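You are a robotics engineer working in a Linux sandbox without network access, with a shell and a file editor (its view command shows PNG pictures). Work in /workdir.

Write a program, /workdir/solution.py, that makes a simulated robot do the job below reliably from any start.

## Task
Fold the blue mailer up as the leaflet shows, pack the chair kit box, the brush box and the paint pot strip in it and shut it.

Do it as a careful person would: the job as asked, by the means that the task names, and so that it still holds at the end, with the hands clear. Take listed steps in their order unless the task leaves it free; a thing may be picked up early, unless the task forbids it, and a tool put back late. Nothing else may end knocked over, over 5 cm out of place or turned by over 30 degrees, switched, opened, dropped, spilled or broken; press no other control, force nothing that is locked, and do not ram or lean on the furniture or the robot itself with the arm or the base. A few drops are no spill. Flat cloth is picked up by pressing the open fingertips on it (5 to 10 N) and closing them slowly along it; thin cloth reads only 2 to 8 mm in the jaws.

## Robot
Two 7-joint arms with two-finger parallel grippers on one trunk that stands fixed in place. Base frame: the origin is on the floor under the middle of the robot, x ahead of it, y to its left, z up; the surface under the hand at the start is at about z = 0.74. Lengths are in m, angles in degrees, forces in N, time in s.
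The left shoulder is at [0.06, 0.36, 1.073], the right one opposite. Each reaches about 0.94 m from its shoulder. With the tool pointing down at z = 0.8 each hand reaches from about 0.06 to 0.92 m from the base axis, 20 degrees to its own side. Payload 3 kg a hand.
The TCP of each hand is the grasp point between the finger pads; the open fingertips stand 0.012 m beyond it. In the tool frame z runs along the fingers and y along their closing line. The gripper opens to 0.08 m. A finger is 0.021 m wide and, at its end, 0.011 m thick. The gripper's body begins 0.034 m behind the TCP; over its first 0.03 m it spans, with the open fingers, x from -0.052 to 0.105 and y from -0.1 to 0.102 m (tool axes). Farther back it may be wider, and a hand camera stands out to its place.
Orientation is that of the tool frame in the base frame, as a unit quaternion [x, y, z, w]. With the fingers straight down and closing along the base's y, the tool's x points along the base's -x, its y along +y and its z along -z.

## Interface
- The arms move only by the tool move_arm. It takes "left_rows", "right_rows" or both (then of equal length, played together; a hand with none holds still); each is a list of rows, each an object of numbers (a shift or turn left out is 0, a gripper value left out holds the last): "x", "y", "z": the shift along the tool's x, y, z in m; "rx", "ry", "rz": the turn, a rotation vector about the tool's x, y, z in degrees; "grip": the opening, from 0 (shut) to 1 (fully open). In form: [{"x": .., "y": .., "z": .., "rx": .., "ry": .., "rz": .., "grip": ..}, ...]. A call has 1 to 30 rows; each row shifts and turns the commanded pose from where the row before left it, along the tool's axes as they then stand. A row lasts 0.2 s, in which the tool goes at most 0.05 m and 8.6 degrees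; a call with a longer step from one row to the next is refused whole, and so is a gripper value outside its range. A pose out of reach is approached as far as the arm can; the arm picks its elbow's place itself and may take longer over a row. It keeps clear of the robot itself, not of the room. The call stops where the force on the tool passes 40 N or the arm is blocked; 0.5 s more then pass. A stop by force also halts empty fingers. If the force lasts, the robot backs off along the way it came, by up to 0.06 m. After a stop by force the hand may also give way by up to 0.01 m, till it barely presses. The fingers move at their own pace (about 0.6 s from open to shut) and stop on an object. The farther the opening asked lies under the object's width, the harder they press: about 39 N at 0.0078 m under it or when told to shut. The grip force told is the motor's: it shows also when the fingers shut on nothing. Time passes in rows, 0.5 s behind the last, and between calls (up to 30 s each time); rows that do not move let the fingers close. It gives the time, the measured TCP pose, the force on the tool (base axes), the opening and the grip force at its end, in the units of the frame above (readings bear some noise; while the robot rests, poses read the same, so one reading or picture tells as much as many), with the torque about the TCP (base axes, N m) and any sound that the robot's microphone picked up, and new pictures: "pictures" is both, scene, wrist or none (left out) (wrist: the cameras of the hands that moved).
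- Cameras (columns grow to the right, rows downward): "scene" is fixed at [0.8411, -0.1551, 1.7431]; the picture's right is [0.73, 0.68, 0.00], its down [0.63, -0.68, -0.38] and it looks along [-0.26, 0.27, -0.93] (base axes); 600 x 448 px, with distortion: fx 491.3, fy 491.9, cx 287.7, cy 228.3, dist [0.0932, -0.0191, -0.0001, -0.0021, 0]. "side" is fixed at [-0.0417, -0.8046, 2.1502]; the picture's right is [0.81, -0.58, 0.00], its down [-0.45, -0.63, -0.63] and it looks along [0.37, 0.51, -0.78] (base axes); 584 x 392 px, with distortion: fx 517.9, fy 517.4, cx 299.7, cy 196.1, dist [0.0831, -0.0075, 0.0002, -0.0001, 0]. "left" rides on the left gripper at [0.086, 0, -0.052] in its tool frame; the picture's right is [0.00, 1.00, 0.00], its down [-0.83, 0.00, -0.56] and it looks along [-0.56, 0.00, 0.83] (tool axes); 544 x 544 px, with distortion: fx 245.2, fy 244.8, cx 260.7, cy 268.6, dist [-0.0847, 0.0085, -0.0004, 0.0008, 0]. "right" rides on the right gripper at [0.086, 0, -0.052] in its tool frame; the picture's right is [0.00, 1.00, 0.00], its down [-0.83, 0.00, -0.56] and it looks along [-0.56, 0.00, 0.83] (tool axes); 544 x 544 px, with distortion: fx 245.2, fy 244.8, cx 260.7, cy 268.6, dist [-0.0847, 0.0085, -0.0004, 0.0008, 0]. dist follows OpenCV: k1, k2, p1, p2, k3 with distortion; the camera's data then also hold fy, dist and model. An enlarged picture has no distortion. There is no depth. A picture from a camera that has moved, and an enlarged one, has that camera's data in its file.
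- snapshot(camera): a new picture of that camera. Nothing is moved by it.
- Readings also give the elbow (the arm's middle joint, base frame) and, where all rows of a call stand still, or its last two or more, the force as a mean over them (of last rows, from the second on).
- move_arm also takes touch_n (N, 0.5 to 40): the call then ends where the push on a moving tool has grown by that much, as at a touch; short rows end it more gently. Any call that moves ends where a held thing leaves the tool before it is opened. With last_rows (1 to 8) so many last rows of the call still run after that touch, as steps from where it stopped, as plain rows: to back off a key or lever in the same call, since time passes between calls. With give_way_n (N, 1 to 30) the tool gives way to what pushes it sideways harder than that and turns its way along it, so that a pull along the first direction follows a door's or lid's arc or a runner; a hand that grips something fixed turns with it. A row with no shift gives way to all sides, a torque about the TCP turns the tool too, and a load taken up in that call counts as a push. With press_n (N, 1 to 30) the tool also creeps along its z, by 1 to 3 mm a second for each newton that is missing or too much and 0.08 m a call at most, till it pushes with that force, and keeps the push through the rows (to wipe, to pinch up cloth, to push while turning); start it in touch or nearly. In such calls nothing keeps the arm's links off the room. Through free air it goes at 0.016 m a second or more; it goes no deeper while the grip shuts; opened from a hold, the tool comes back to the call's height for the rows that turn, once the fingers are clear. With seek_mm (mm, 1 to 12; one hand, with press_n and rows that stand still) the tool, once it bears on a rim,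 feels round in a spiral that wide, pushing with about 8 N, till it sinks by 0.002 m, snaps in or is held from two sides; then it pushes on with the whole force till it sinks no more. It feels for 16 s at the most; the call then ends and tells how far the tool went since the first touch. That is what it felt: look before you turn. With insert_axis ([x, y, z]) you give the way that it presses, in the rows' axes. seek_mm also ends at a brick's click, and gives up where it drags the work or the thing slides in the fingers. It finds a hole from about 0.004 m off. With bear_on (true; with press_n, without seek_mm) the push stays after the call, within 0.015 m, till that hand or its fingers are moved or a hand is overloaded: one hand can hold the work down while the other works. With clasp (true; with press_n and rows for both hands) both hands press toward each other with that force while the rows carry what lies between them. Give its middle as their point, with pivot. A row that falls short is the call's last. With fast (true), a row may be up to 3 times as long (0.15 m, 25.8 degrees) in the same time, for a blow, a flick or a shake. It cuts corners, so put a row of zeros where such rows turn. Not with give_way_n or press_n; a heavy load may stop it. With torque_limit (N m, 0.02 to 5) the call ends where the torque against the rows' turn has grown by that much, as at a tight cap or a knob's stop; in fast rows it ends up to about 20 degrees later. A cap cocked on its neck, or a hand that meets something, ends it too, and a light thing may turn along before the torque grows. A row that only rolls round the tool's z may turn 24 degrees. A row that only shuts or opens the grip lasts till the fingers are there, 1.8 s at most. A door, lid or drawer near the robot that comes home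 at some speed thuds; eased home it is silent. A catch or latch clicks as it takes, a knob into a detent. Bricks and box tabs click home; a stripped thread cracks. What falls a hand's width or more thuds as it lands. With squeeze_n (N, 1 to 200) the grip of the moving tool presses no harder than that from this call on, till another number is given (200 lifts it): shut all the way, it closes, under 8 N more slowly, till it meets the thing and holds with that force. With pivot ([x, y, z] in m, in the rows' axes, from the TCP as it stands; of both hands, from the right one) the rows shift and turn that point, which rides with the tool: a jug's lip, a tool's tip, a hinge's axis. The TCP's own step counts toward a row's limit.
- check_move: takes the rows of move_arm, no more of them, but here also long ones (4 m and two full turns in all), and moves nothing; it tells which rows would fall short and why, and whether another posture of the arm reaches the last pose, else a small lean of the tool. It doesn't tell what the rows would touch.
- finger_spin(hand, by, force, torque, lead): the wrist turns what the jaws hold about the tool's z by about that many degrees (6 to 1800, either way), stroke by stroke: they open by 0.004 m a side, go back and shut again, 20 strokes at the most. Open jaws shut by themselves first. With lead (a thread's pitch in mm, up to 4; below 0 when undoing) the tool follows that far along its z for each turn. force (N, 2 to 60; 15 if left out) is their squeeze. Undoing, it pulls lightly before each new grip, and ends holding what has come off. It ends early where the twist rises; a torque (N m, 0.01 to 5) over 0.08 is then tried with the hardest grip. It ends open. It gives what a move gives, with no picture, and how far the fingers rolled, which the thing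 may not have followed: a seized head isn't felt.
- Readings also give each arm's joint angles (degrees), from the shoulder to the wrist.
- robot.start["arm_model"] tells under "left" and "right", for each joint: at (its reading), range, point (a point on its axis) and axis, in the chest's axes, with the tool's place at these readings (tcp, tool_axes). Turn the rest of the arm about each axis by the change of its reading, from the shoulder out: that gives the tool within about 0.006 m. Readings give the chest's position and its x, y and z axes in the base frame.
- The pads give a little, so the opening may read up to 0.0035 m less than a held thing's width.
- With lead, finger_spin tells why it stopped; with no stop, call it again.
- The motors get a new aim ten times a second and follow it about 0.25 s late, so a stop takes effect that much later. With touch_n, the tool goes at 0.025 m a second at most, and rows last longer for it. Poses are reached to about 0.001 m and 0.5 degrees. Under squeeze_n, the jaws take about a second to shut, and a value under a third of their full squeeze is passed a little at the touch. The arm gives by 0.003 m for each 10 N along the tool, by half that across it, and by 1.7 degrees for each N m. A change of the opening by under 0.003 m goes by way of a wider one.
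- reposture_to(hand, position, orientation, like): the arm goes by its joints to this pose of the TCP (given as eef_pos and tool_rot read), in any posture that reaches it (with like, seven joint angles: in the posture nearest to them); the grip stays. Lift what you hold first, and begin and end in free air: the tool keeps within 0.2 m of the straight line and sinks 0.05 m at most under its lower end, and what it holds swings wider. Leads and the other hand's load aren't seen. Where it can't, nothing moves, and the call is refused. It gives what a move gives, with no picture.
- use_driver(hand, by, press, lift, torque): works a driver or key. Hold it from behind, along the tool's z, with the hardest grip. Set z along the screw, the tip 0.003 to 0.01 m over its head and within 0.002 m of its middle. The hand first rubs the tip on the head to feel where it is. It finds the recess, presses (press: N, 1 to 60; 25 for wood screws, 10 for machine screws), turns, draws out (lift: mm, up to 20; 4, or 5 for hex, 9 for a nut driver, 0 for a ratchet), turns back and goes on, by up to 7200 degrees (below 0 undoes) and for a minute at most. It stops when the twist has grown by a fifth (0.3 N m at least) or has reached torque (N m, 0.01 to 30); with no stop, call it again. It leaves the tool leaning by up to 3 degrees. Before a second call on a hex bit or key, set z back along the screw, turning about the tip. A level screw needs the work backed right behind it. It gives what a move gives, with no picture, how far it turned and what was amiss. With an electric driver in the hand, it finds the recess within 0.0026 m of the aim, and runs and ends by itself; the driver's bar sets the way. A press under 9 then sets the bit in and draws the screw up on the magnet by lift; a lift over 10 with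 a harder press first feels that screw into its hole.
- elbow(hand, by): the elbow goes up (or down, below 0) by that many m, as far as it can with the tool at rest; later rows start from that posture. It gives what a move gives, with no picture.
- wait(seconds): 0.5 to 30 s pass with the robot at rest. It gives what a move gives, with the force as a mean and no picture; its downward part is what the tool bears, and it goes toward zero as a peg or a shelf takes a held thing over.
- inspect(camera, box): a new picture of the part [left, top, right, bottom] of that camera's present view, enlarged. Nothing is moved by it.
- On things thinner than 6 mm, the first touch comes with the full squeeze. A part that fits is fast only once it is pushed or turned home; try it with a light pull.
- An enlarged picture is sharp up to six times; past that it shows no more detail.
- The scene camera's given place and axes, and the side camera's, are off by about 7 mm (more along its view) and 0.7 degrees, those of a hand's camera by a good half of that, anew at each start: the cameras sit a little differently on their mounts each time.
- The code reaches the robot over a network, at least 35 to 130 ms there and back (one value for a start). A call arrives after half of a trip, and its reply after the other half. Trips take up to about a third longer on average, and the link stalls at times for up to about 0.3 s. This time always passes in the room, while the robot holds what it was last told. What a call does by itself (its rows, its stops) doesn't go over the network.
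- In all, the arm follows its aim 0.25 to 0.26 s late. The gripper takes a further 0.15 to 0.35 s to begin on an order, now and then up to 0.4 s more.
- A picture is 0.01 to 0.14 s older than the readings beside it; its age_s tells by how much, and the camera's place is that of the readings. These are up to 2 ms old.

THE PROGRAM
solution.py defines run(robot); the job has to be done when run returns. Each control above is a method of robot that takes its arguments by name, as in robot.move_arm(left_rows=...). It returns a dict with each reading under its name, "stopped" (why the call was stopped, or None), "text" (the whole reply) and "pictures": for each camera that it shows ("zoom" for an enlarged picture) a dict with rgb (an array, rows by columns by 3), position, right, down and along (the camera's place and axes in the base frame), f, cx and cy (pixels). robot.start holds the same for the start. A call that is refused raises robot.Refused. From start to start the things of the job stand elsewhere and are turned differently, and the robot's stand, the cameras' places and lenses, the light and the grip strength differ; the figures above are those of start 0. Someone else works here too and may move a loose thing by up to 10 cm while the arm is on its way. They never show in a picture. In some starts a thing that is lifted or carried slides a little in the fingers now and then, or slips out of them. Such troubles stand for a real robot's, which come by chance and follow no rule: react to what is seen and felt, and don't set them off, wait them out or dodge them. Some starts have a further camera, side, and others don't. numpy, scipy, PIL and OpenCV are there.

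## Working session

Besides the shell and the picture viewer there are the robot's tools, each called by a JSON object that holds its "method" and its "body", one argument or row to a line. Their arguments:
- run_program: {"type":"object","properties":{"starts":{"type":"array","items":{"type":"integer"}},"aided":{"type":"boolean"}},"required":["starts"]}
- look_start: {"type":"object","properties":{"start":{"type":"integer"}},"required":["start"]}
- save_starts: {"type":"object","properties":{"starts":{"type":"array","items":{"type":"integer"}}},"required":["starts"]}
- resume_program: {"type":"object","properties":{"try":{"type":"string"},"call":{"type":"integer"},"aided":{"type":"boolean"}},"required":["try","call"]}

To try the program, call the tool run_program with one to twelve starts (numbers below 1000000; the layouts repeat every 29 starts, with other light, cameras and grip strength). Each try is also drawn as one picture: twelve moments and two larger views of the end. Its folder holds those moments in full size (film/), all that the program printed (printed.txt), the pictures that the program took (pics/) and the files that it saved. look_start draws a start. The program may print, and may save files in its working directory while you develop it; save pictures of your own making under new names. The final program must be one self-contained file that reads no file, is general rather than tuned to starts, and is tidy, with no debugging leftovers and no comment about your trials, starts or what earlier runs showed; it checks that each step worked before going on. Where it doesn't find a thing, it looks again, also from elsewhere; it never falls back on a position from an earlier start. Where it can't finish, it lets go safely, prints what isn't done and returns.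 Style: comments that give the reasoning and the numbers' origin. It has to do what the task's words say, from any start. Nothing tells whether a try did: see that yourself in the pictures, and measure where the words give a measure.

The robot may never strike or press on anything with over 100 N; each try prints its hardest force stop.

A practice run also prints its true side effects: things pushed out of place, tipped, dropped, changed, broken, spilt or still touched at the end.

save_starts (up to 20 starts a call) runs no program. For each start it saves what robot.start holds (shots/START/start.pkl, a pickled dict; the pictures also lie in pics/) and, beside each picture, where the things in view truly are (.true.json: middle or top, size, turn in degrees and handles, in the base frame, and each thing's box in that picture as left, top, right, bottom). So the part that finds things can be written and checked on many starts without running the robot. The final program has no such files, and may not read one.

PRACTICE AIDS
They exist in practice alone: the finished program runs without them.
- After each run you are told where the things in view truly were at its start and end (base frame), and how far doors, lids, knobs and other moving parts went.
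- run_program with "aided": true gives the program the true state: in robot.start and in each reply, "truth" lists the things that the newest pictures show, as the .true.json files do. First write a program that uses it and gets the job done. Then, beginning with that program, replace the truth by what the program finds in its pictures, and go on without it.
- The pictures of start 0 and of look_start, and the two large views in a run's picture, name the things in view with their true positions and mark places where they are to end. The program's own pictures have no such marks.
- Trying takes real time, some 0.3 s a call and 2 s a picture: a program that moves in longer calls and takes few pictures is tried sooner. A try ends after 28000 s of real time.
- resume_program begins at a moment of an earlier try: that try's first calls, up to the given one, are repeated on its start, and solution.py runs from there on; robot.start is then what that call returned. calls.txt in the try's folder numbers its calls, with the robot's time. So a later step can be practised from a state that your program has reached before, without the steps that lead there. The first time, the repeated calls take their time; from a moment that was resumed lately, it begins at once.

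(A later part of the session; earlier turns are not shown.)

```bash
cd /workdir; wc -l dev/src/*; cat dev/build; cat dev/src/a_base.py
```

```text
   258 dev/src/a_base.py
    86 dev/src/b_card.py
   264 dev/src/c_eyes.py
    38 dev/src/c_spy.py
    26 dev/src/c_truth.py
   193 dev/src/c_vision.py
   134 dev/src/d_plan.py
   829 dev/src/e_job.py
    24 dev/src/m.py
     2 dev/src/m_survey.py
    81 dev/src/z_dev.py
  1935 total
#!/bin/bash
# build [truth|vision] [main.py]
cd /workdir/dev/src; cat a_base.py b_card.py c_vision.py c_eyes.py $([ "$1" = truth ] && echo c_truth.py || echo c_spy.py) d_plan.py e_job.py z_dev.py $2 > /workdir/solution.py; python3 /workdir/dev/lint.py /workdir/solution.py; python3 -m py_compile /workdir/solution.py
"""Fold the blue mailer as its leaflet shows, pack the three things in it and shut it.

The blank is slid to the table's edge, where a finger gets under its front wall.  From then on
one hand holds the box while the other folds.  A crease springs back to about 0.63 of its
deepest fold, so each flap is folded well past its place first.  Before and after each step the
hand cameras fit a jointed model of the card, which gives the box's place and tells whether the
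step worked.

Lengths are in mm, angles in degrees, forces in N.  Most poses are written in the box's frame:
origin on the table under the middle of the floor panel, x to the right, y toward the lid.
"""
import contextlib
import itertools
import re

import cv2
import numpy as np
from scipy import ndimage, sparse
from scipy.optimize import least_squares
from scipy.sparse.csgraph import dijkstra
from scipy.spatial.transform import Rotation

X, Y, Z = np.eye(3)
LEFT, RIGHT = -1, 1              # also the sign of x on that side of the box
FRONT, BACK = -1, 1              # the sign of y
NAME = {LEFT: 'left', RIGHT: 'right'}
TABLE = 740.0                    # height of the table top, from the robot's description
SHOULDER = {LEFT: np.array([60.0, 360.0]), RIGHT: np.array([60.0, -360.0])}
SHOULDER_HEIGHT = 333.0          # over the table
REACH = 790.0                    # from the shoulder to the wrist, with the elbow still a little bent
WRIST = 207.0                    # from the TCP back to the wrist's axes
FINGER_END = 12.0                # the fingertips stand this far beyond the TCP
FINGER_HALF = 10.5               # half a finger's width
FINGER_THICK = 11.0


class Trouble(Exception):
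    """A step did not go as planned."""


# ---------------------------------------------------------------------------------- geometry

def cs(angle):
    return np.cos(np.radians(angle)), np.sin(np.radians(angle))


def unit(v):
    return np.asarray(v, float) / np.linalg.norm(v)


def wrap(angle):
    return (angle + 180) % 360 - 180


def rot(axis, angle):
    return cv2.Rodrigues(unit(axis) * np.radians(angle))[0]


def axes(z, y):
    """Tool axes with the fingers along z and their closing line as near to y as it can be."""
    z = unit(z)
    y = unit(y - z * (y @ z))
    return np.column_stack([np.cross(y, z), y, z])


def leaning(azimuth, lean):
    """Tool axes with the hand's body leaning toward the azimuth, its camera on the upper side."""
    return rot(Z, azimuth) @ rot(Y, lean) @ axes(-Z, Y)


def outward(side):
    """The azimuth that points away from the box on this side."""
    return 90 - 90 * side


def between(keys, count):
    """Rows of numbers that run through the keys, count to each stretch, the first key left out."""
    keys = np.array(keys, float)
    return [a + (b - a) * k / count for a, b in zip(keys, keys[1:]) for k in range(1, count + 1)]


class Pose:
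    """Place and axes of the TCP, with an opening of the jaws if that is to change."""

    def __init__(self, p, R, gap=None):
        self.p, self.R, self.gap = np.array(p, float), R, gap

    def moved(self, x=0.0, y=0.0, z=0.0):
        return Pose(self.p + (x, y, z), self.R)

    def back(self, distance):
        return Pose(self.p - distance * self.R[:, 2], self.R)

    def opened(self, gap):
        return Pose(self.p, self.R, gap)


def tip(point, R, x=0.0, y=0.0, gap=None):
    """The pose that brings the spot (x, y) of the plane of the fingertips' ends to the point."""
    return Pose(np.asarray(point, float) - R @ (x, y, FINGER_END), R, gap)


class Frame:
    """A frame that lies on the table."""

    def __init__(self, x, y, yaw):
        self.x, self.y, self.yaw = x, y, yaw
        self.origin, self.R = np.array([x, y, TABLE]), rot(Z, yaw)

    def point(self, p):
        return self.origin + np.asarray(p, float) @ self.R.T

    def local(self, p):
        return (np.asarray(p, float) - self.origin) @ self.R

    def pose(self, pose):
        return Pose(self.point(pose.p), self.R @ pose.R, pose.gap)

    def local_pose(self, pose):
        return Pose(self.local(pose.p), self.R.T @ pose.R, pose.gap)


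ROOM = Frame(0.0, 0.0, 0.0)      # the base frame, with z counted from the table top


# ------------------------------------------------------------------------------------ motion

class Arms:
    """Moves the hands through poses given in self.frame, or in a frame named in the call."""

    GIVE = np.array([0.15, 0.15, 0.3])       # mm a newton along the tool's axes

    def __init__(self, robot):
        self.robot, self.reading, self.frame = robot, robot.start, ROOM
        self.aim, self.doubt, self.heard = {}, {}, ''
        for side in NAME:
            self.catch_up(side)

    def call(self, control, **arguments):
        try:
            reply = getattr(self.robot, control)(**arguments)
        except self.robot.Refused as refusal:
            raise Trouble(f'{control} was refused: {refusal}')
        if 'left_eef_pos' in reply:
            self.reading = reply
        self.heard += ''.join(line for line in reply['text'].split('\n') if line.startswith('heard'))
        return reply

    def measured(self, side):
        """The hand's pose in the base frame."""
        name = NAME[side]
        return Pose(1000 * np.array(self.reading[name + '_eef_pos']),
                    Rotation.from_quat(self.reading[name + '_tool_rot']).as_matrix())

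    def pose(self, side):
        return self.frame.local_pose(self.measured(side))

    def aimed(self, side):
        return self.frame.local_pose(self.aim[side])

    def force(self, side):
        return np.array(self.reading[NAME[side] + '_contact_force']) @ self.frame.R

    def gap(self, side):
        return 1000 * self.reading[NAME[side] + '_finger_gap']

    def holds_card(self, side):
        return 1.5 < self.gap(side) < 5.5        # the card reads 2.5 to 3

    def holds_thing(self, side):
        return self.gap(side) > 14 and self.reading[NAME[side] + '_grasp_force'] > 15 and self.measured(side).R[2, 2] < -0.95

    def loaded(self, side):
        return np.linalg.norm(self.force(side)) > 2.5        # a free hand reads up to 2 N

    def catch_up(self, side):
        """Rows count from the commanded pose: the measured one plus what the arm gives."""
        pose = self.measured(side)
        if self.loaded(side):
            pose.p -= pose.R @ (self.GIVE * (pose.R.T @ self.frame.R @ self.force(side)))
        self.aim[side], self.doubt[side] = pose, 2.0

    def refine(self, side):
        """Each move ends about 0.6 mm off at random, so a free hand's readings are averaged in."""
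        aim, pose, share = self.aim[side], self.measured(side), self.doubt[side] / (self.doubt[side] + 0.4)
        self.aim[side] = Pose(aim.p + share * (pose.p - aim.p),
                              aim.R @ cv2.Rodrigues(share * cv2.Rodrigues(aim.R.T @ pose.R)[0])[0])
        self.doubt[side] = (1 - share) * self.doubt[side] + 0.06

    def together(self, paths, step=40.0, turn=7.0, frame=None, **options):
        """Moves the hands in step through their lists of poses; tells whether a touch has ended the move."""
        frame = frame or self.frame
        rows, ends, at = {s: [] for s in paths}, {s: [] for s in paths}, dict(self.aim)
        for goals in zip(*paths.values()):
            goals = dict(zip(paths, map(frame.pose, goals)))
            spin = {s: Rotation.from_matrix(at[s].R.T @ g.R).as_rotvec(degrees=True) for s, g in goals.items()}
            count = max(1, *(int(np.ceil(max(np.linalg.norm(g.p - at[s].p) / step, np.linalg.norm(spin[s]) / turn)))
                             for s, g in goals.items()))
            for side, goal in goals.items():
                shift, twist = (goal.p - at[side].p) / count, spin[side] / count
                for k in range(count):
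                    row = dict(zip(('x', 'y', 'z', 'rx', 'ry', 'rz'),
                                   map(float, [*(at[side].R.T @ shift / 1000), *twist])))
                    if k == 0 and goal.gap is not None:
                        row['grip'] = float(np.clip(goal.gap / 80, 0, 1))
                    at[side] = Pose(at[side].p + shift, at[side].R @ cv2.Rodrigues(np.radians(twist))[0], goal.gap)
                    rows[side].append(row)
                    ends[side].append(at[side])
        for first in range(0, len(next(iter(rows.values()))), 30):
            part = slice(first, first + 30)
            reply = self.call('move_arm', **{NAME[s] + '_rows': rows[s][part] for s in paths}, **options)
            stop, short = reply['stopped'], 'out of reach' in reply['text']
            miss = max(np.linalg.norm(self.measured(s).p - ends[s][part][-1].p) for s in paths)
            for side in paths:
                self.aim[side] = ends[side][part][-1]
                if stop or short or 'press_n' in options:
                    self.catch_up(side)
                elif not self.loaded(side):
                    self.refine(side)
            if stop and 'left the tool' in stop:     # card that springs in the jaws passes for a lost load
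                row = first + max(int((re.findall(r'stopped in row (\d+)', reply['text']) or [1])[0]) - 1, 1)
                rest = {side: [ROOM.local_pose(end) for end in ends[side][row:]] for side in paths}
                return self.together(rest, step, turn, ROOM, **options)
            if stop and 'as much as was asked' not in stop:
                raise Trouble(stop)
            if short and miss > 4 and 'press_n' not in options:
                raise Trouble('a pose was out of reach')
            if stop:
                return True
        return False

    def go(self, side, *poses, **options):
        return self.together({side: poses}, **options)

    def grip(self, side, gap, **options):
        self.go(side, self.aimed(side).opened(gap), **options)

    def press(self, side, *forces, way=-Z, rows=5, **options):
        """Pushes with each force in turn.  A first touch above 6 N would overshoot to a force stop."""
        for force in forces:
            here = self.aimed(side)
            self.go(side, *[here] * rows, press_n=force, insert_axis=[float(v) for v in here.R.T @ way], **options)

    def reposture(self, side, pose, joints):
        """Goes to the pose through free air, in the arm's posture nearest to these joint angles."""
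        pose = self.frame.pose(pose)
        self.call('reposture_to', hand=NAME[side], position=[float(v) for v in pose.p / 1000],
                  orientation=[float(v) for v in Rotation.from_matrix(pose.R).as_quat()], like=list(joints))
        self.catch_up(side)

    def relax(self, side):
        """An elbow that has swung round stays so, and would meet the other arm: brings it back up."""
        if abs(self.reading[NAME[side] + '_joint angles'][0]) > 80:      # the shoulder is turned over
            self.reposture(side, self.aimed(side), (0, 0, 0, 125, 0, 50, 0))
        x, y = unit(self.measured(side).back(WRIST).p[:2] - SHOULDER[side])
        if abs((1000 * np.array(self.reading[NAME[side] + '_elbow'][:2]) - SHOULDER[side]) @ (-y, x)) > 45:
            self.call('elbow', hand=NAME[side], by=0.2)
            self.catch_up(side)
```

```bash
cd /workdir; cat dev/src/b_card.py dev/src/c_eyes.py dev/src/d_plan.py
```

```text
# ---------------------------------------------------------------------------------- the card
# The die-cut as measured in enlarged pictures.  The card is 3 thick and creased at mid depth.

HALF_CARD = 1.5
HALF_WIDTH, HALF_DEPTH = 88.2, 51.5          # of the floor panel
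FRONT_HEIGHT, BACK_HEIGHT, LID_LENGTH = 65.5, 67.1, 99.5
EAR_CREASE, WING_CREASE = 85.0, 77.2         # their distance from the middle
MIDDLE = np.array([0.0, 47.0, 0.0])          # about the blank's centre of area
END = {FRONT: 'front', BACK: 'back'}


def part(side, name):
    return f'{NAME[side]} {name}'


def ear(side, end):
    return part(side, END[end] + ' ear')


def side_wall(side):
    return tuple(part(side, name) for name in ('outer wall', 'wall top', 'inner wall'))


def rectangle(x0, x1, y0, y1):
    return [(x0, y0), (x1, y0), (x1, y1), (x0, y1)]


def cut_panels():
    """name: (parent, way from the crease to the free edge, the crease's distance that way, outline)."""
    tuck = [(72.5, 218.1), (72.5, 259), (69.6, 270), (61.5, 278), (50.5, 281)]
    flap = [(85, 54.3), (127, 54.3), (132, 59), (132, 101), (107, 114.5), (85, 116)]
    wing = [(77.2, 121.7), (86.7, 122.5), (96.4, 125.8), (105.6, 131.1), (115.8, 140), (125.6, 150.3),
            (135, 163), (135, 191), (77.2, 212.2)]
    panels = {'floor': (None, Y, 0, rectangle(-88.2, 88.2, -51.5, 51.5)),
              'front wall': ('floor', -Y, 51.5, rectangle(-85, 85, -117, -51.5)),
              'back wall': ('floor', Y, 51.5, rectangle(-85, 85, 51.5, 118.6)),
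              'lid': ('back wall', Y, 118.6, rectangle(-77.5, 77.5, 118.6, 218.1)),
              'tuck flap': ('lid', Y, 218.1, tuck + [(-x, y) for x, y in tuck[::-1]])}
    for side in NAME:
        for name, parent, crease, outline in (
                ('front ear', 'front wall', 85, [(x, -y) for x, y in flap]),
                ('back ear', 'back wall', 85, flap),
                ('lid wing', 'lid', 77.2, wing),
                ('outer wall', 'floor', 88.2, rectangle(88.2, 155.3, -52.7, 52.7)),
                ('wall top', part(side, 'outer wall'), 155.3, rectangle(155.3, 162.2, -48.7, 48.7)),
                ('inner wall', part(side, 'wall top'), 162.2,
                 [(162.2, -48.5), (226.5, -45.6), (226.5, 45.6), (162.2, 48.5)])):
            panels[part(side, name)] = (parent, side * X, crease, [(side * x, y) for x, y in outline])
    return panels


PANELS = cut_panels()
SPINE = ('front wall', 'back wall', 'lid', 'tuck flap')      # these creases shift a little in any step
FLAT = {name: 0.0 for name in PANELS if name != 'floor'}


def outline_points(spacing):
    """Points along the edges of all panels of the flat blank."""
    points = []
    for _, _, _, outline in PANELS.values():
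        for a, b in zip(np.array(outline, float), np.roll(outline, -1, axis=0)):
            points += list(np.linspace(a, b, int(np.linalg.norm(b - a) / spacing) + 1, endpoint=False))
    return np.array(points)


def on_lid(back, lid, along, off=0.0):
    """(y, z) of the point that lies along the lid from its crease and off its inner face."""
    c, s = cs(back + lid)
    return np.array([HALF_DEPTH + BACK_HEIGHT * cs(back)[0] + along * c - off * s,
                     HALF_CARD + BACK_HEIGHT * cs(back)[1] + along * s + off * c])


# The things to pack, with length and width.  Side by side they are wider than the box, so they
# are stacked, the widest first.
THINGS = {'chair kit box': (112, 52), 'brush box': (125, 32), 'paint pot strip': (108, 22)}
THING_HEIGHT = 16.0
BOARD_HALF, BOARD_HEIGHT = (75.0, 125.0), 12.0       # the board that they lie on
# Their coloured patches: colour, place along the thing, length, width, and how far down it reaches.
PATCHES = {'chair kit box': [('tan', 0, 112, 52, THING_HEIGHT)], 'brush box': [('red', 0, 125, 32, THING_HEIGHT)],
           'paint pot strip': [(colour, 21.6 * (k - 2), 12, 12, 0)
                               for k, colour in enumerate(('red', 'yellow', 'green', 'blue', 'black'))]}
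# Least and greatest (hue, saturation, brightness against the table's).
COLOURS = {'red': ((-25, 0.22, 0.1), (16, 1, 9)), 'tan': ((22, 0.1, 0.1), (95, 0.8, 9)),
           'yellow': ((38, 0.25, 0.5), (75, 1, 9)), 'green': ((90, 0.15, 0.3), (170, 1, 9)),
           'blue': ((200, 0.35, 0.5), (245, 1, 9)), 'black': ((-60, 0, 0), (300, 0.4, 0.5))}


class Eyes:
    """Finds things in the hand cameras' pictures."""

    XS, YS, CELL = np.arange(200.0, 1150.0, 4.0), np.arange(-700.0, 800.0, 4.0), 4.0     # the map of the table

    def __init__(self, arms):
        self.arms, self.card = arms, Card()
        self.mounts = {side: np.zeros(6) for side in NAME}
        self.white, self.distances, self.board = {}, None, None

    def shoot(self, sides):
        arms = self.arms
        views = [View(arms.call('snapshot', camera=NAME[side])['pictures'][NAME[side]], side, self.mounts,
                      arm_balls(arms, side, True) + arm_balls(arms, -side, False)) for side in sides]
        for view in views:       # a camera's first picture shows mostly table
            self.white.setdefault(view.side, view.white)
        return views

    # ------------------------------------------------------------------- fitting the model

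    def matches(self, views, state, band):
        """For each view: rim points, their places, the way across the edge and where the edge was found."""
        found = []
        for view in views:
            which, local, pixels, way = self.card.edges(view, state)
            offset, ok = find_edges(view, pixels, way, band)
            found.append((which[ok], local[ok], way[ok], ((pixels * way).sum(1) + offset)[ok]))
        return found

    def misses(self, views, found, state, mounts):
        panels = self.card.panels(state)
        return np.concatenate([(view.project(self.card.points(panels, which, local), mounts[view.side]) * way).sum(1) - at
                               for view, (which, local, way, at) in zip(views, found)])

    def settle(self, views, state, prior, spread, bands, calibrate=False):
        """Gauss-Newton steps that lay the model's edges on the pictures', searching ever nearer.

        Only numbers with a spread are moved.  With calibrate the cameras' mounts are fitted too.
        """
        count = len(state)
        guess = np.r_[state, self.mounts[LEFT], self.mounts[RIGHT]]
        prior = np.r_[prior, np.zeros(12)]
        spread = np.r_[spread, np.tile([3, 3, 3, 0.4, 0.4, 0.4], 2) * calibrate]     # as the robot's description says
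        free = np.flatnonzero(spread)

        def misses(v):
            return self.misses(views, found, v[:count], {LEFT: v[count:count + 6], RIGHT: v[count + 6:]})

        for band in bands:
            found = self.matches(views, guess[:count], band)
            miss = misses(guess)
            slopes = np.array([(misses(guess + 0.1 * (np.arange(len(guess)) == k)) - miss) / 0.1 for k in free]).T
            step, noise = np.zeros(len(free)), band / 2
            for _ in range(3):       # strays are weighed down
                weight = 1 / (noise ** 2 + 4 * (miss + slopes @ step) ** 2)
                step = -np.linalg.solve(slopes.T @ (weight[:, None] * slopes) + np.diag(spread[free] ** -2.0),
                                        slopes.T @ (weight * miss) + (guess - prior)[free] / spread[free] ** 2)
            guess[free] += step
            self.mounts.update({LEFT: guess[count:count + 6].copy(), RIGHT: guess[count + 6:].copy()})
        return guess[:count]

    def merit(self, views, state, band=1.5):
        """How well the state explains the pictures, and the share of its edges that are found."""
        merit, hits = 0.0, []
        for view in views:
            cover = self.card.cover(view, state)
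            merit += (view.seen[cover] * np.sign(view.blue[cover] - BLUE)).sum() / 40
            _, _, pixels, way = self.card.edges(view, state)
            hits += list(find_edges(view, pixels, way, band)[1])
        return merit + 2 * sum(hits) - len(hits), sum(hits) / max(len(hits), 40)

    # ----------------------------------------------------------------------- the flat blank

    def lay_out(self, views, images, z):
        """The mean of the images on the table's map, and where any view shows it."""
        seen = [view.flatten(view.seen, self.XS, self.YS, z) > 0.99 for view in views]
        total = sum(view.flatten(image, self.XS, self.YS, z) * s for view, image, s in zip(views, images, seen))
        return total / np.maximum(sum(seen), 1), sum(seen) > 0

    def search_blank(self, views):
        """Tries the blank's shape at every place and turn on the map."""
        blue, _ = self.lay_out(views, [np.sign(view.blue - BLUE) for view in views], 3)
        best, half = (-np.inf,), 80
        blue = np.pad(blue.astype(np.float32), half)
        for yaw in range(0, 360, 4):
            shape = np.zeros((2 * half + 1,) * 2, np.uint8)
            for outline in (self.card.corners - MIDDLE) @ rot(Z, yaw).T / self.CELL + half:
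                cv2.fillConvexPoly(shape, outline[:, 1::-1].round().astype(np.int32), 1)
            score = cv2.matchTemplate(blue, 2.0 * shape.astype(np.float32) - cv2.dilate(shape, np.ones((13, 13))), cv2.TM_CCORR)
            i, j = np.unravel_index(score.argmax(), score.shape)
            best = max(best, (score[i, j], self.XS[i], self.YS[j], yaw))
        return about_middle(*best[1:])

    def fit_blank(self, views, guess=None, calibrate=False):
        """The flat blank's frame, or None if the pictures do not all show it at one place."""
        spread = np.r_[50, 50, 20, np.zeros(len(FLAT))]
        for frame in ([guess] if guess else []) + [None]:
            frame = frame or self.search_blank(views)
            state = np.r_[frame.x, frame.y, frame.yaw, np.zeros(len(FLAT))]
            state = self.settle(views, state, state, spread, (12, 8, 6, 6, 4, 2, 1.5, 1.5), calibrate)
            if min(self.merit([view], state)[1] for view in views) > 0.55:
                return Frame(state[0], state[1], wrap(state[2]))
        return None

    def look_round(self, frame, azimuths, heights):
        """Pictures of the blank from both hands."""
        middle = ROOM.local(frame.point(MIDDLE))
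        self.arms.together({side: [viewpoint(side, middle, azimuth, 230, height).opened(80)]
                            for side, azimuth, height in zip(NAME, azimuths, heights)}, frame=ROOM)
        return self.shoot(NAME)

    def look_down(self, x):
        self.arms.together({side: [Pose((x, 30 - side * 200, 350), axes(-Z, Y), 80)] for side in NAME}, frame=ROOM)
        return self.shoot(NAME)

    def find_blank(self, guess):
        for azimuths in ((130, -130), (100, -150), (155, -100)):
            views = self.look_round(guess, azimuths, (300, 300))
            blank = self.fit_blank(views, guess)
            if blank:
                return blank
            guess = self.search_blank(self.look_down(520))
        raise Trouble('the blank is not to be seen')

    def blank_still_at(self, blank):
        views = self.shoot(NAME)
        state = np.r_[blank.x, blank.y, blank.yaw, np.zeros(len(FLAT))]
        fit = self.settle(views, state, state, np.r_[20, 20, 10, np.zeros(len(FLAT))], (12, 8, 4, 3))
        return self.merit(views, fit)[1] > 0.4 and np.linalg.norm((fit - state)[:3] * (1, 1, 3)) < 6

    # ------------------------------------------------------------------------------ the box

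    def scan(self, views, state, tries):
        """Each try is {place in the state: values}; of all their combinations the best one is kept."""
        for grid in tries:
            states = np.tile(state, (1 + np.prod([len(values) for values in grid.values()]), 1))
            states[1:, list(grid)] = list(itertools.product(*grid.values()))
            state = max(states, key=lambda s: self.merit(views, s, 3.5)[0] - 0.2 * abs(s - state).sum())
        return state

    def fit_box(self, sides, box, folds, loose):
        """The box's frame and the angles of the creases that may have moved; None if the model does not fit.

        The fit starts from each of the folds.  The loose creases may be at any angle that card rests at.
        """
        views, names, best = self.shoot(sides), list(FLAT), (-np.inf,)

        def angles(*creases, step=8):
            return {3 + names.index(name): np.arange(-96 if name == 'lid' else -16, 101, step) for name in creases}

        for shift, turn in ((0, 0), (24, 8), (120, 40)):     # ever farther from where it should be
            spread = np.r_[15, 15, 15, [25 if name in loose else 8 if name in SPINE else 2 for name in names]]
            tries = [angles(name) for name in names if name in loose]
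            if shift:
                slide = np.linspace(-1, 1, 9)
                tries = [{0: box.x + shift * slide, 1: box.y + shift * slide}, {2: box.yaw + turn * slide},
                         angles('back wall', 'lid', step=14), angles('lid', 'tuck flap', step=14)] + tries
            for fold in folds:
                start = state = np.r_[box.x, box.y, box.yaw, [fold[name] for name in names]]
                for bands in ((12, 8, 6, 4) if shift else (8, 6, 4), (4, 3, 2, 1.5, 1.5)):
                    state = self.scan(views, state, tries)
                    state = self.settle(views, state, np.where(spread > 8, state, start), spread, bands)
                best = max(best, (*self.merit(views, state), list(state)))
            _, share, state = best
            if share > 0.57:     # a good fit finds 0.6 of a shut box's edges, 0.9 of an open one's
                return Frame(*state[:3]), {name: state[3 + k] for k, name in enumerate(names) if spread[3 + k] > 2}
            loose = (*loose, *SPINE)
        return None

    # --------------------------------------------------------------------------- the things

    def match_thing(self, views, name, near, within, top, yaws, cell):
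        """The best (score, x, y, yaw) for the thing's patches, each with a rim of another colour."""
        half, rim = int(75 / cell), 4.0
        xs, ys = (middle + cell * np.arange(-half - within // cell, half + within // cell + 1) for middle in near)
        grid = cell * np.stack(np.meshgrid(*[np.arange(-half, half + 1)] * 2, indexing='ij'), -1)
        seen, maps, best = [view.flatten(view.seen, xs, ys, top) for view in views], [], (-np.inf,)
        for colour, *_, depth in PATCHES[name]:
            # What is coloured both on the level of a box's top and on that of its foot is its footprint.
            masks = [view.coloured(colour, self.white[view.side], 0.5 * (depth > 0)) for view in views]
            masks = [np.minimum(view.flatten(mask, xs, ys, top), view.flatten(mask, xs, ys, top - depth))
                     for view, mask in zip(views, masks)]
            maps.append(sum(s * (2 * mask - 1) for s, mask in zip(seen, masks)) / np.maximum(sum(seen), 1))
        for yaw in yaws:
            score, local = 0.0, grid @ rot(Z, yaw)[:2, :2]
            for (_, place, length, width, _), shown in zip(PATCHES[name], maps):
                out = (abs(local - (place, 0)) - (length / 2, width / 2)).max(2)
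                inner = np.clip(0.5 - out / cell, 0, 1)
                outer = np.clip(0.5 - (out - rim) / cell, 0, 1) - inner
                inner *= np.where(out > -rim, 1, 0.3)        # the print is in the middle
                shape = (inner / inner.sum() - outer / outer.sum()) / 2 / len(maps)
                score = score + cv2.matchTemplate(shown, shape.astype(np.float32), cv2.TM_CCORR)
            i, j = np.unravel_index(score.argmax(), score.shape)
            best = max(best, (score[i, j], xs[i + half], ys[j + half], yaw))
        return best

    def find_thing(self, views, name, near, within, top, least=0.3):
        """The frame of the thing whose top is that high, or None.  What is not the thing scores 0.2 at most."""
        _, x, y, yaw = self.match_thing(views, name, near, within, top, range(0, 360 if PATCHES[name][1:] else 180, 6), 3.0)
        score, x, y, yaw = self.match_thing(views, name, (x, y), 6, top, yaw + np.arange(-5, 6), 1.0)
        return Frame(x, y, yaw) if score > least else None

    def top_at(self, thing):
        """The height of the top of a thing that lies there: on the board, or beside it."""
        return THING_HEIGHT + BOARD_HEIGHT * (abs(self.board.local(thing.origin)[:2]) < BOARD_HALF).all()

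    # --------------------------------------------------------------------------- the table

    def find_table_edge(self, views):
        """The x at which the bright table top begins: the farthest strong step that runs along y."""
        xs, ys, found = np.arange(250.0, 680.0), np.arange(-350.0, 550.0, 5.0), []
        for view in views:
            light = np.log(view.flatten(view.rgb.min(2), xs, ys, 0) + 0.05)
            plain = view.flatten(view.seen * (view.blue < BLUE), xs, ys, 0) > 0.99
            usable = plain[6:] & plain[:-6]
            step = ((light[6:] - light[:-6]).clip(-0.5, 0.5) * usable).sum(1) / np.maximum(usable.sum(1), 40)
            if step.max() > 0.2:
                last = np.flatnonzero(step > 0.5 * step.max())[-1]
                near = slice(max(last - 7, 0), last + 2)
                found.append(np.average(xs[3:-3][near], weights=step[near].clip(0) ** 2))
        return float(np.median(found)) if len(found) > 1 else None

    def find_obstacles(self, views, blank, edge):
        """Maps whatever on the table is coloured or has sharp edges, apart from the blank."""
        busy = []
        for view in views:
            light = np.log(view.rgb.mean(2) + 0.05)
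            busy.append(((ndimage.gaussian_gradient_magnitude(light, 1.0) > 0.03)
                         | (np.ptp(view.rgb, axis=2) > 0.2 * view.rgb.max(2))).astype(np.float32))
        share, _ = self.lay_out(views, busy, 0)
        taken = (share > 0.45) & (self.XS[:, None] > edge + 10)
        card = np.zeros(taken.shape, np.uint8)
        for outline in (blank.point(self.card.corners)[..., :2] - (self.XS[0], self.YS[0])) / self.CELL:
            cv2.fillConvexPoly(card, outline[:, ::-1].round().astype(np.int32), 1)
        taken &= ~ndimage.binary_dilation(card, iterations=4)
        blobs, count = ndimage.label(ndimage.binary_closing(taken, iterations=2))
        taken = (np.bincount(blobs.ravel()) > 40)[blobs] & (blobs > 0)
        taken = ndimage.binary_fill_holes(taken)
        # The board and its things, within 180 of the red box, are low enough for a hand's body to pass over.
        tall = taken & (np.hypot(self.XS[:, None] - self.board.x, self.YS - self.board.y) > 180)
        self.distances = [self.CELL * (ndimage.distance_transform_edt(~cells) - ndimage.distance_transform_edt(cells))
                          for cells in (taken, tall)]

    def clearance(self, points, tall=False):
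        """How far these points are from the nearest obstacle, or the nearest tall one; below zero inside."""
        cells = np.moveaxis(points[..., :2] - (self.XS[0], self.YS[0]), -1, 0) / self.CELL
        return ndimage.map_coordinates(self.distances[tall], cells, order=1, mode='nearest')

    def survey(self):
        """The table's edge and the blank's frame.  Three views a hand also tell how its camera sits."""
        for x in (500, 580, 440):
            views = self.look_down(x)
            guess = self.search_blank(views)
            views += self.look_round(guess, (100, -150), (330, 270)) + self.look_round(guess, (155, -85), (270, 330))
            blank = self.fit_blank(views, guess, calibrate=True)
            edge = blank and self.find_table_edge(views)
            self.board = self.find_thing(views, 'brush box', (620, -100), 400, BOARD_HEIGHT + THING_HEIGHT)
            if edge and self.board:      # the brush box lies in the board's middle
                self.find_obstacles(views, blank, edge)
                return edge, blank
            self.mounts.update({side: np.zeros(6) for side in NAME})
        raise Trouble('the blank, the brush box or the edge of the table is not to be seen')

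# ------------------------------------------------------------- planning the slide of the blank
# Flat card gives nothing to grip, and a finger on top drags it only about half as far as it
# goes.  But two shut grippers in opposite inner corners of the outline cage it, and it follows
# them exactly.  A corner is given by the middle of the fingertips that sit in it (11 from both
# edges) and by the way out of it.

def cages():
    """Each pair of corners that faces one another, as {hand: (place, way out)}, for both hands."""
    pairs = []
    for side in NAME:
        front_ear = (np.array([side * 143.0, -63.7]), np.array([side, -1.0]))
        back_ear = (np.array([-side * 143.0, 63.7]), np.array([-side, 1.0]))
        tuck = (np.array([-side * 83.5, 229.1]), np.array([-side, 1.0]))
        for a, b in ((front_ear, back_ear), (front_ear, tuck)):
            pairs += [{LEFT: a, RIGHT: b}, {LEFT: b, RIGHT: a}]
    return pairs


CAGES = cages()


def reach_corner(side, place, way):
    """For a corner at this place that opens that way: how far the hand leans over the blank to reach
    it (20 at the most), and how far it still falls short.
    """
    out = place - SHOULDER[side]
    distance = np.linalg.norm(out, axis=-1)
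    gain, short = WRIST * (out * way).sum(-1) / distance / np.sqrt(2), distance + 12 - REACH
    sine = np.clip(short / np.maximum(gain, 1), 0, cs(20)[1] * np.clip(gain / 80, 0, 1))
    return np.degrees(np.arcsin(sine)), short - sine * gain


def about_middle(x, y, yaw):
    """The frame of a blank whose centre of area lies at (x, y)."""
    return Frame(*((x, y) - (rot(Z, yaw) @ MIDDLE)[:2]), yaw)


def plan_carry(blank, goal, edge, clearance):
    """The first carry on the cheapest way to the goal, as (cage, frames); None if none can start.

    The search runs on a lattice of places, turns and cages.  clearance(points) tells how far
    points on the table are from anything that must not be touched.
    """
    cell, turn, regrip = 12.0, 5.0, 60.0     # a change of cage costs as much as 60 cells
    start, end = blank.point(MIDDLE)[:2], goal.point(MIDDLE)[:2]
    lines = [np.arange(np.floor((min(a, b) - e) / cell) - 8, np.ceil((max(a, b) - e) / cell) + 9) * cell + e
             for a, b, e in zip(start, end, end)]
    yaws = goal.yaw + np.arange(0, 360, turn)
    middle = np.stack(np.meshgrid(*lines, indexing='ij'), -1)[:, :, None]
    spins = np.array([rot(Z, yaw)[:2, :2] for yaw in yaws])

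    def placed(point):
        return middle + spins @ (point - MIDDLE[:2])

    room = np.min([clearance(placed(point)) for point in outline_points(35)], axis=0)
    first = (*(np.argmin(abs(line - a)) for line, a in zip(lines, start)),
             int(round((blank.yaw - goal.yaw) / turn)) % len(yaws))
    last = (*(np.argmin(abs(line - a)) for line, a in zip(lines, end)), 0)
    # The blank may start nearer to something than is liked, and its weight stays on the table.
    free = (room >= min(8.0, room[first], room[last])) & (middle[..., 0] > min(edge + 100, start[0] - cell))
    usable = []
    for cage in CAGES:
        tips = {side: placed(place + 3 * way) for side, (place, way) in cage.items()}
        across = tips[LEFT] - tips[RIGHT]
        # With the hands' line more than 55 degrees off the shoulders' the arms would meet.
        ok = free & (abs(np.arctan2(across[..., 0], across[..., 1])) < np.radians(55))
        for side, p in tips.items():
            ok &= (reach_corner(side, p, spins @ cage[side][1])[1] < 1) & (p[..., 0] > edge + 5)
            ok &= (clearance(p) > 20) & (clearance(p, tall=True) > 112)      # the fingers, and the hand's body
        usable.append(ok)
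    usable = np.array(usable)
    number = np.cumsum(usable).reshape(usable.shape) - 1
    links = []
    for shift in itertools.product((-1, 0, 1), repeat=3):
        both = usable & np.roll(usable, shift, (1, 2, 3))
        both[:, [0, -1]] = both[:, :, [0, -1]] = False       # only the turn wraps round
        if any(shift):
            links.append((both, np.roll(number, shift, (1, 2, 3)), np.linalg.norm(shift)))
    for shift in range(1, len(CAGES)):
        links.append((usable & np.roll(usable, shift, 0), np.roll(number, shift, 0), regrip))
    nodes = np.argwhere(usable)
    off = abs(nodes[:, 1:] - first)
    off[:, 2] = np.minimum(off[:, 2], len(yaws) - off[:, 2])
    in_reach = np.array([all(reach_corner(side, blank.point((*place, 0))[:2], blank.R[:2, :2] @ way)[1] < 8
                             for side, (place, way) in cage.items()) for cage in CAGES])
    sources = np.flatnonzero((off.max(1) <= 1) & in_reach[nodes[:, 0]])
    targets = np.flatnonzero((nodes[:, 1:] == last).all(1))
    if not len(sources) or not len(targets):
        return None
    graph = sparse.coo_matrix((np.concatenate([np.full(both.sum(), cost) for both, _, cost in links]),
                               (np.concatenate([number[both] for both, _, _ in links]),
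                                np.concatenate([other[both] for both, other, _ in links]))), (len(nodes),) * 2)
    cost, onward, _ = dijkstra(graph, directed=False, indices=targets, min_only=True, return_predecessors=True)
    node = min(sources, key=lambda n: cost[n])
    if not np.isfinite(cost[node]):
        return None
    cage, frames = nodes[node][0], []
    while node >= 0 and nodes[node][0] == cage:
        _, i, j, k = nodes[node]
        frames.append(about_middle(lines[0][i], lines[1][j], yaws[k]))
        node = onward[node]
    return CAGES[cage], frames



# ---------------------------------------------------------------------- choosing the box's place

def area(side, x0, x1, y0, y1, high=False):
    """Points round a rectangle on one side of the box; a high one may lie over the board."""
    corners = [(x, y, high) for x, y in rectangle(side * x0, side * x1, y0, y1)]
    return np.array(between(corners + corners[:1], 10))


def best_place(clearance, xs, yaws, points, hands=()):
    """The frame near (545, 130), where both arms get all round the box, in which these points of the
    table are clear and the hands reach these (side, pose).  Also gives the cost of any frame.
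    """
    def cost(x, y, yaw):
        places, spin = np.stack(np.broadcast_arrays(x, y), -1), rot(Z, yaw)[:2, :2]
        total = np.linalg.norm(places - (545, 130), axis=-1) + 4 * abs(wrap(yaw + 90))
        spots = places[..., None, :] + points[:, :2] @ spin.T
        room = np.where(points[:, 2], clearance(spots, tall=True), clearance(spots))
        total = total + 10 * np.maximum(8 - room.min(-1), 0)
        for side, pose in hands:
            wrist = pose.back(WRIST).p
            level = np.linalg.norm(places + spin @ wrist[:2] - SHOULDER[side], axis=-1)
            total = total + 20 * np.maximum(np.hypot(level, SHOULDER_HEIGHT - wrist[2]) - REACH + 10, 0)
        return total

    xs, ys = np.asarray(xs, float), np.arange(10.0, 420.0, 6.0)
    costs = np.array([cost(xs[:, None], ys, yaw) for yaw in yaws])
    k, i, j = np.unravel_index(costs.argmin(), costs.shape)
    return Frame(xs[i], ys[j], yaws[k]), lambda frame: cost(np.array([frame.x]), frame.y, frame.yaw)[0]
```

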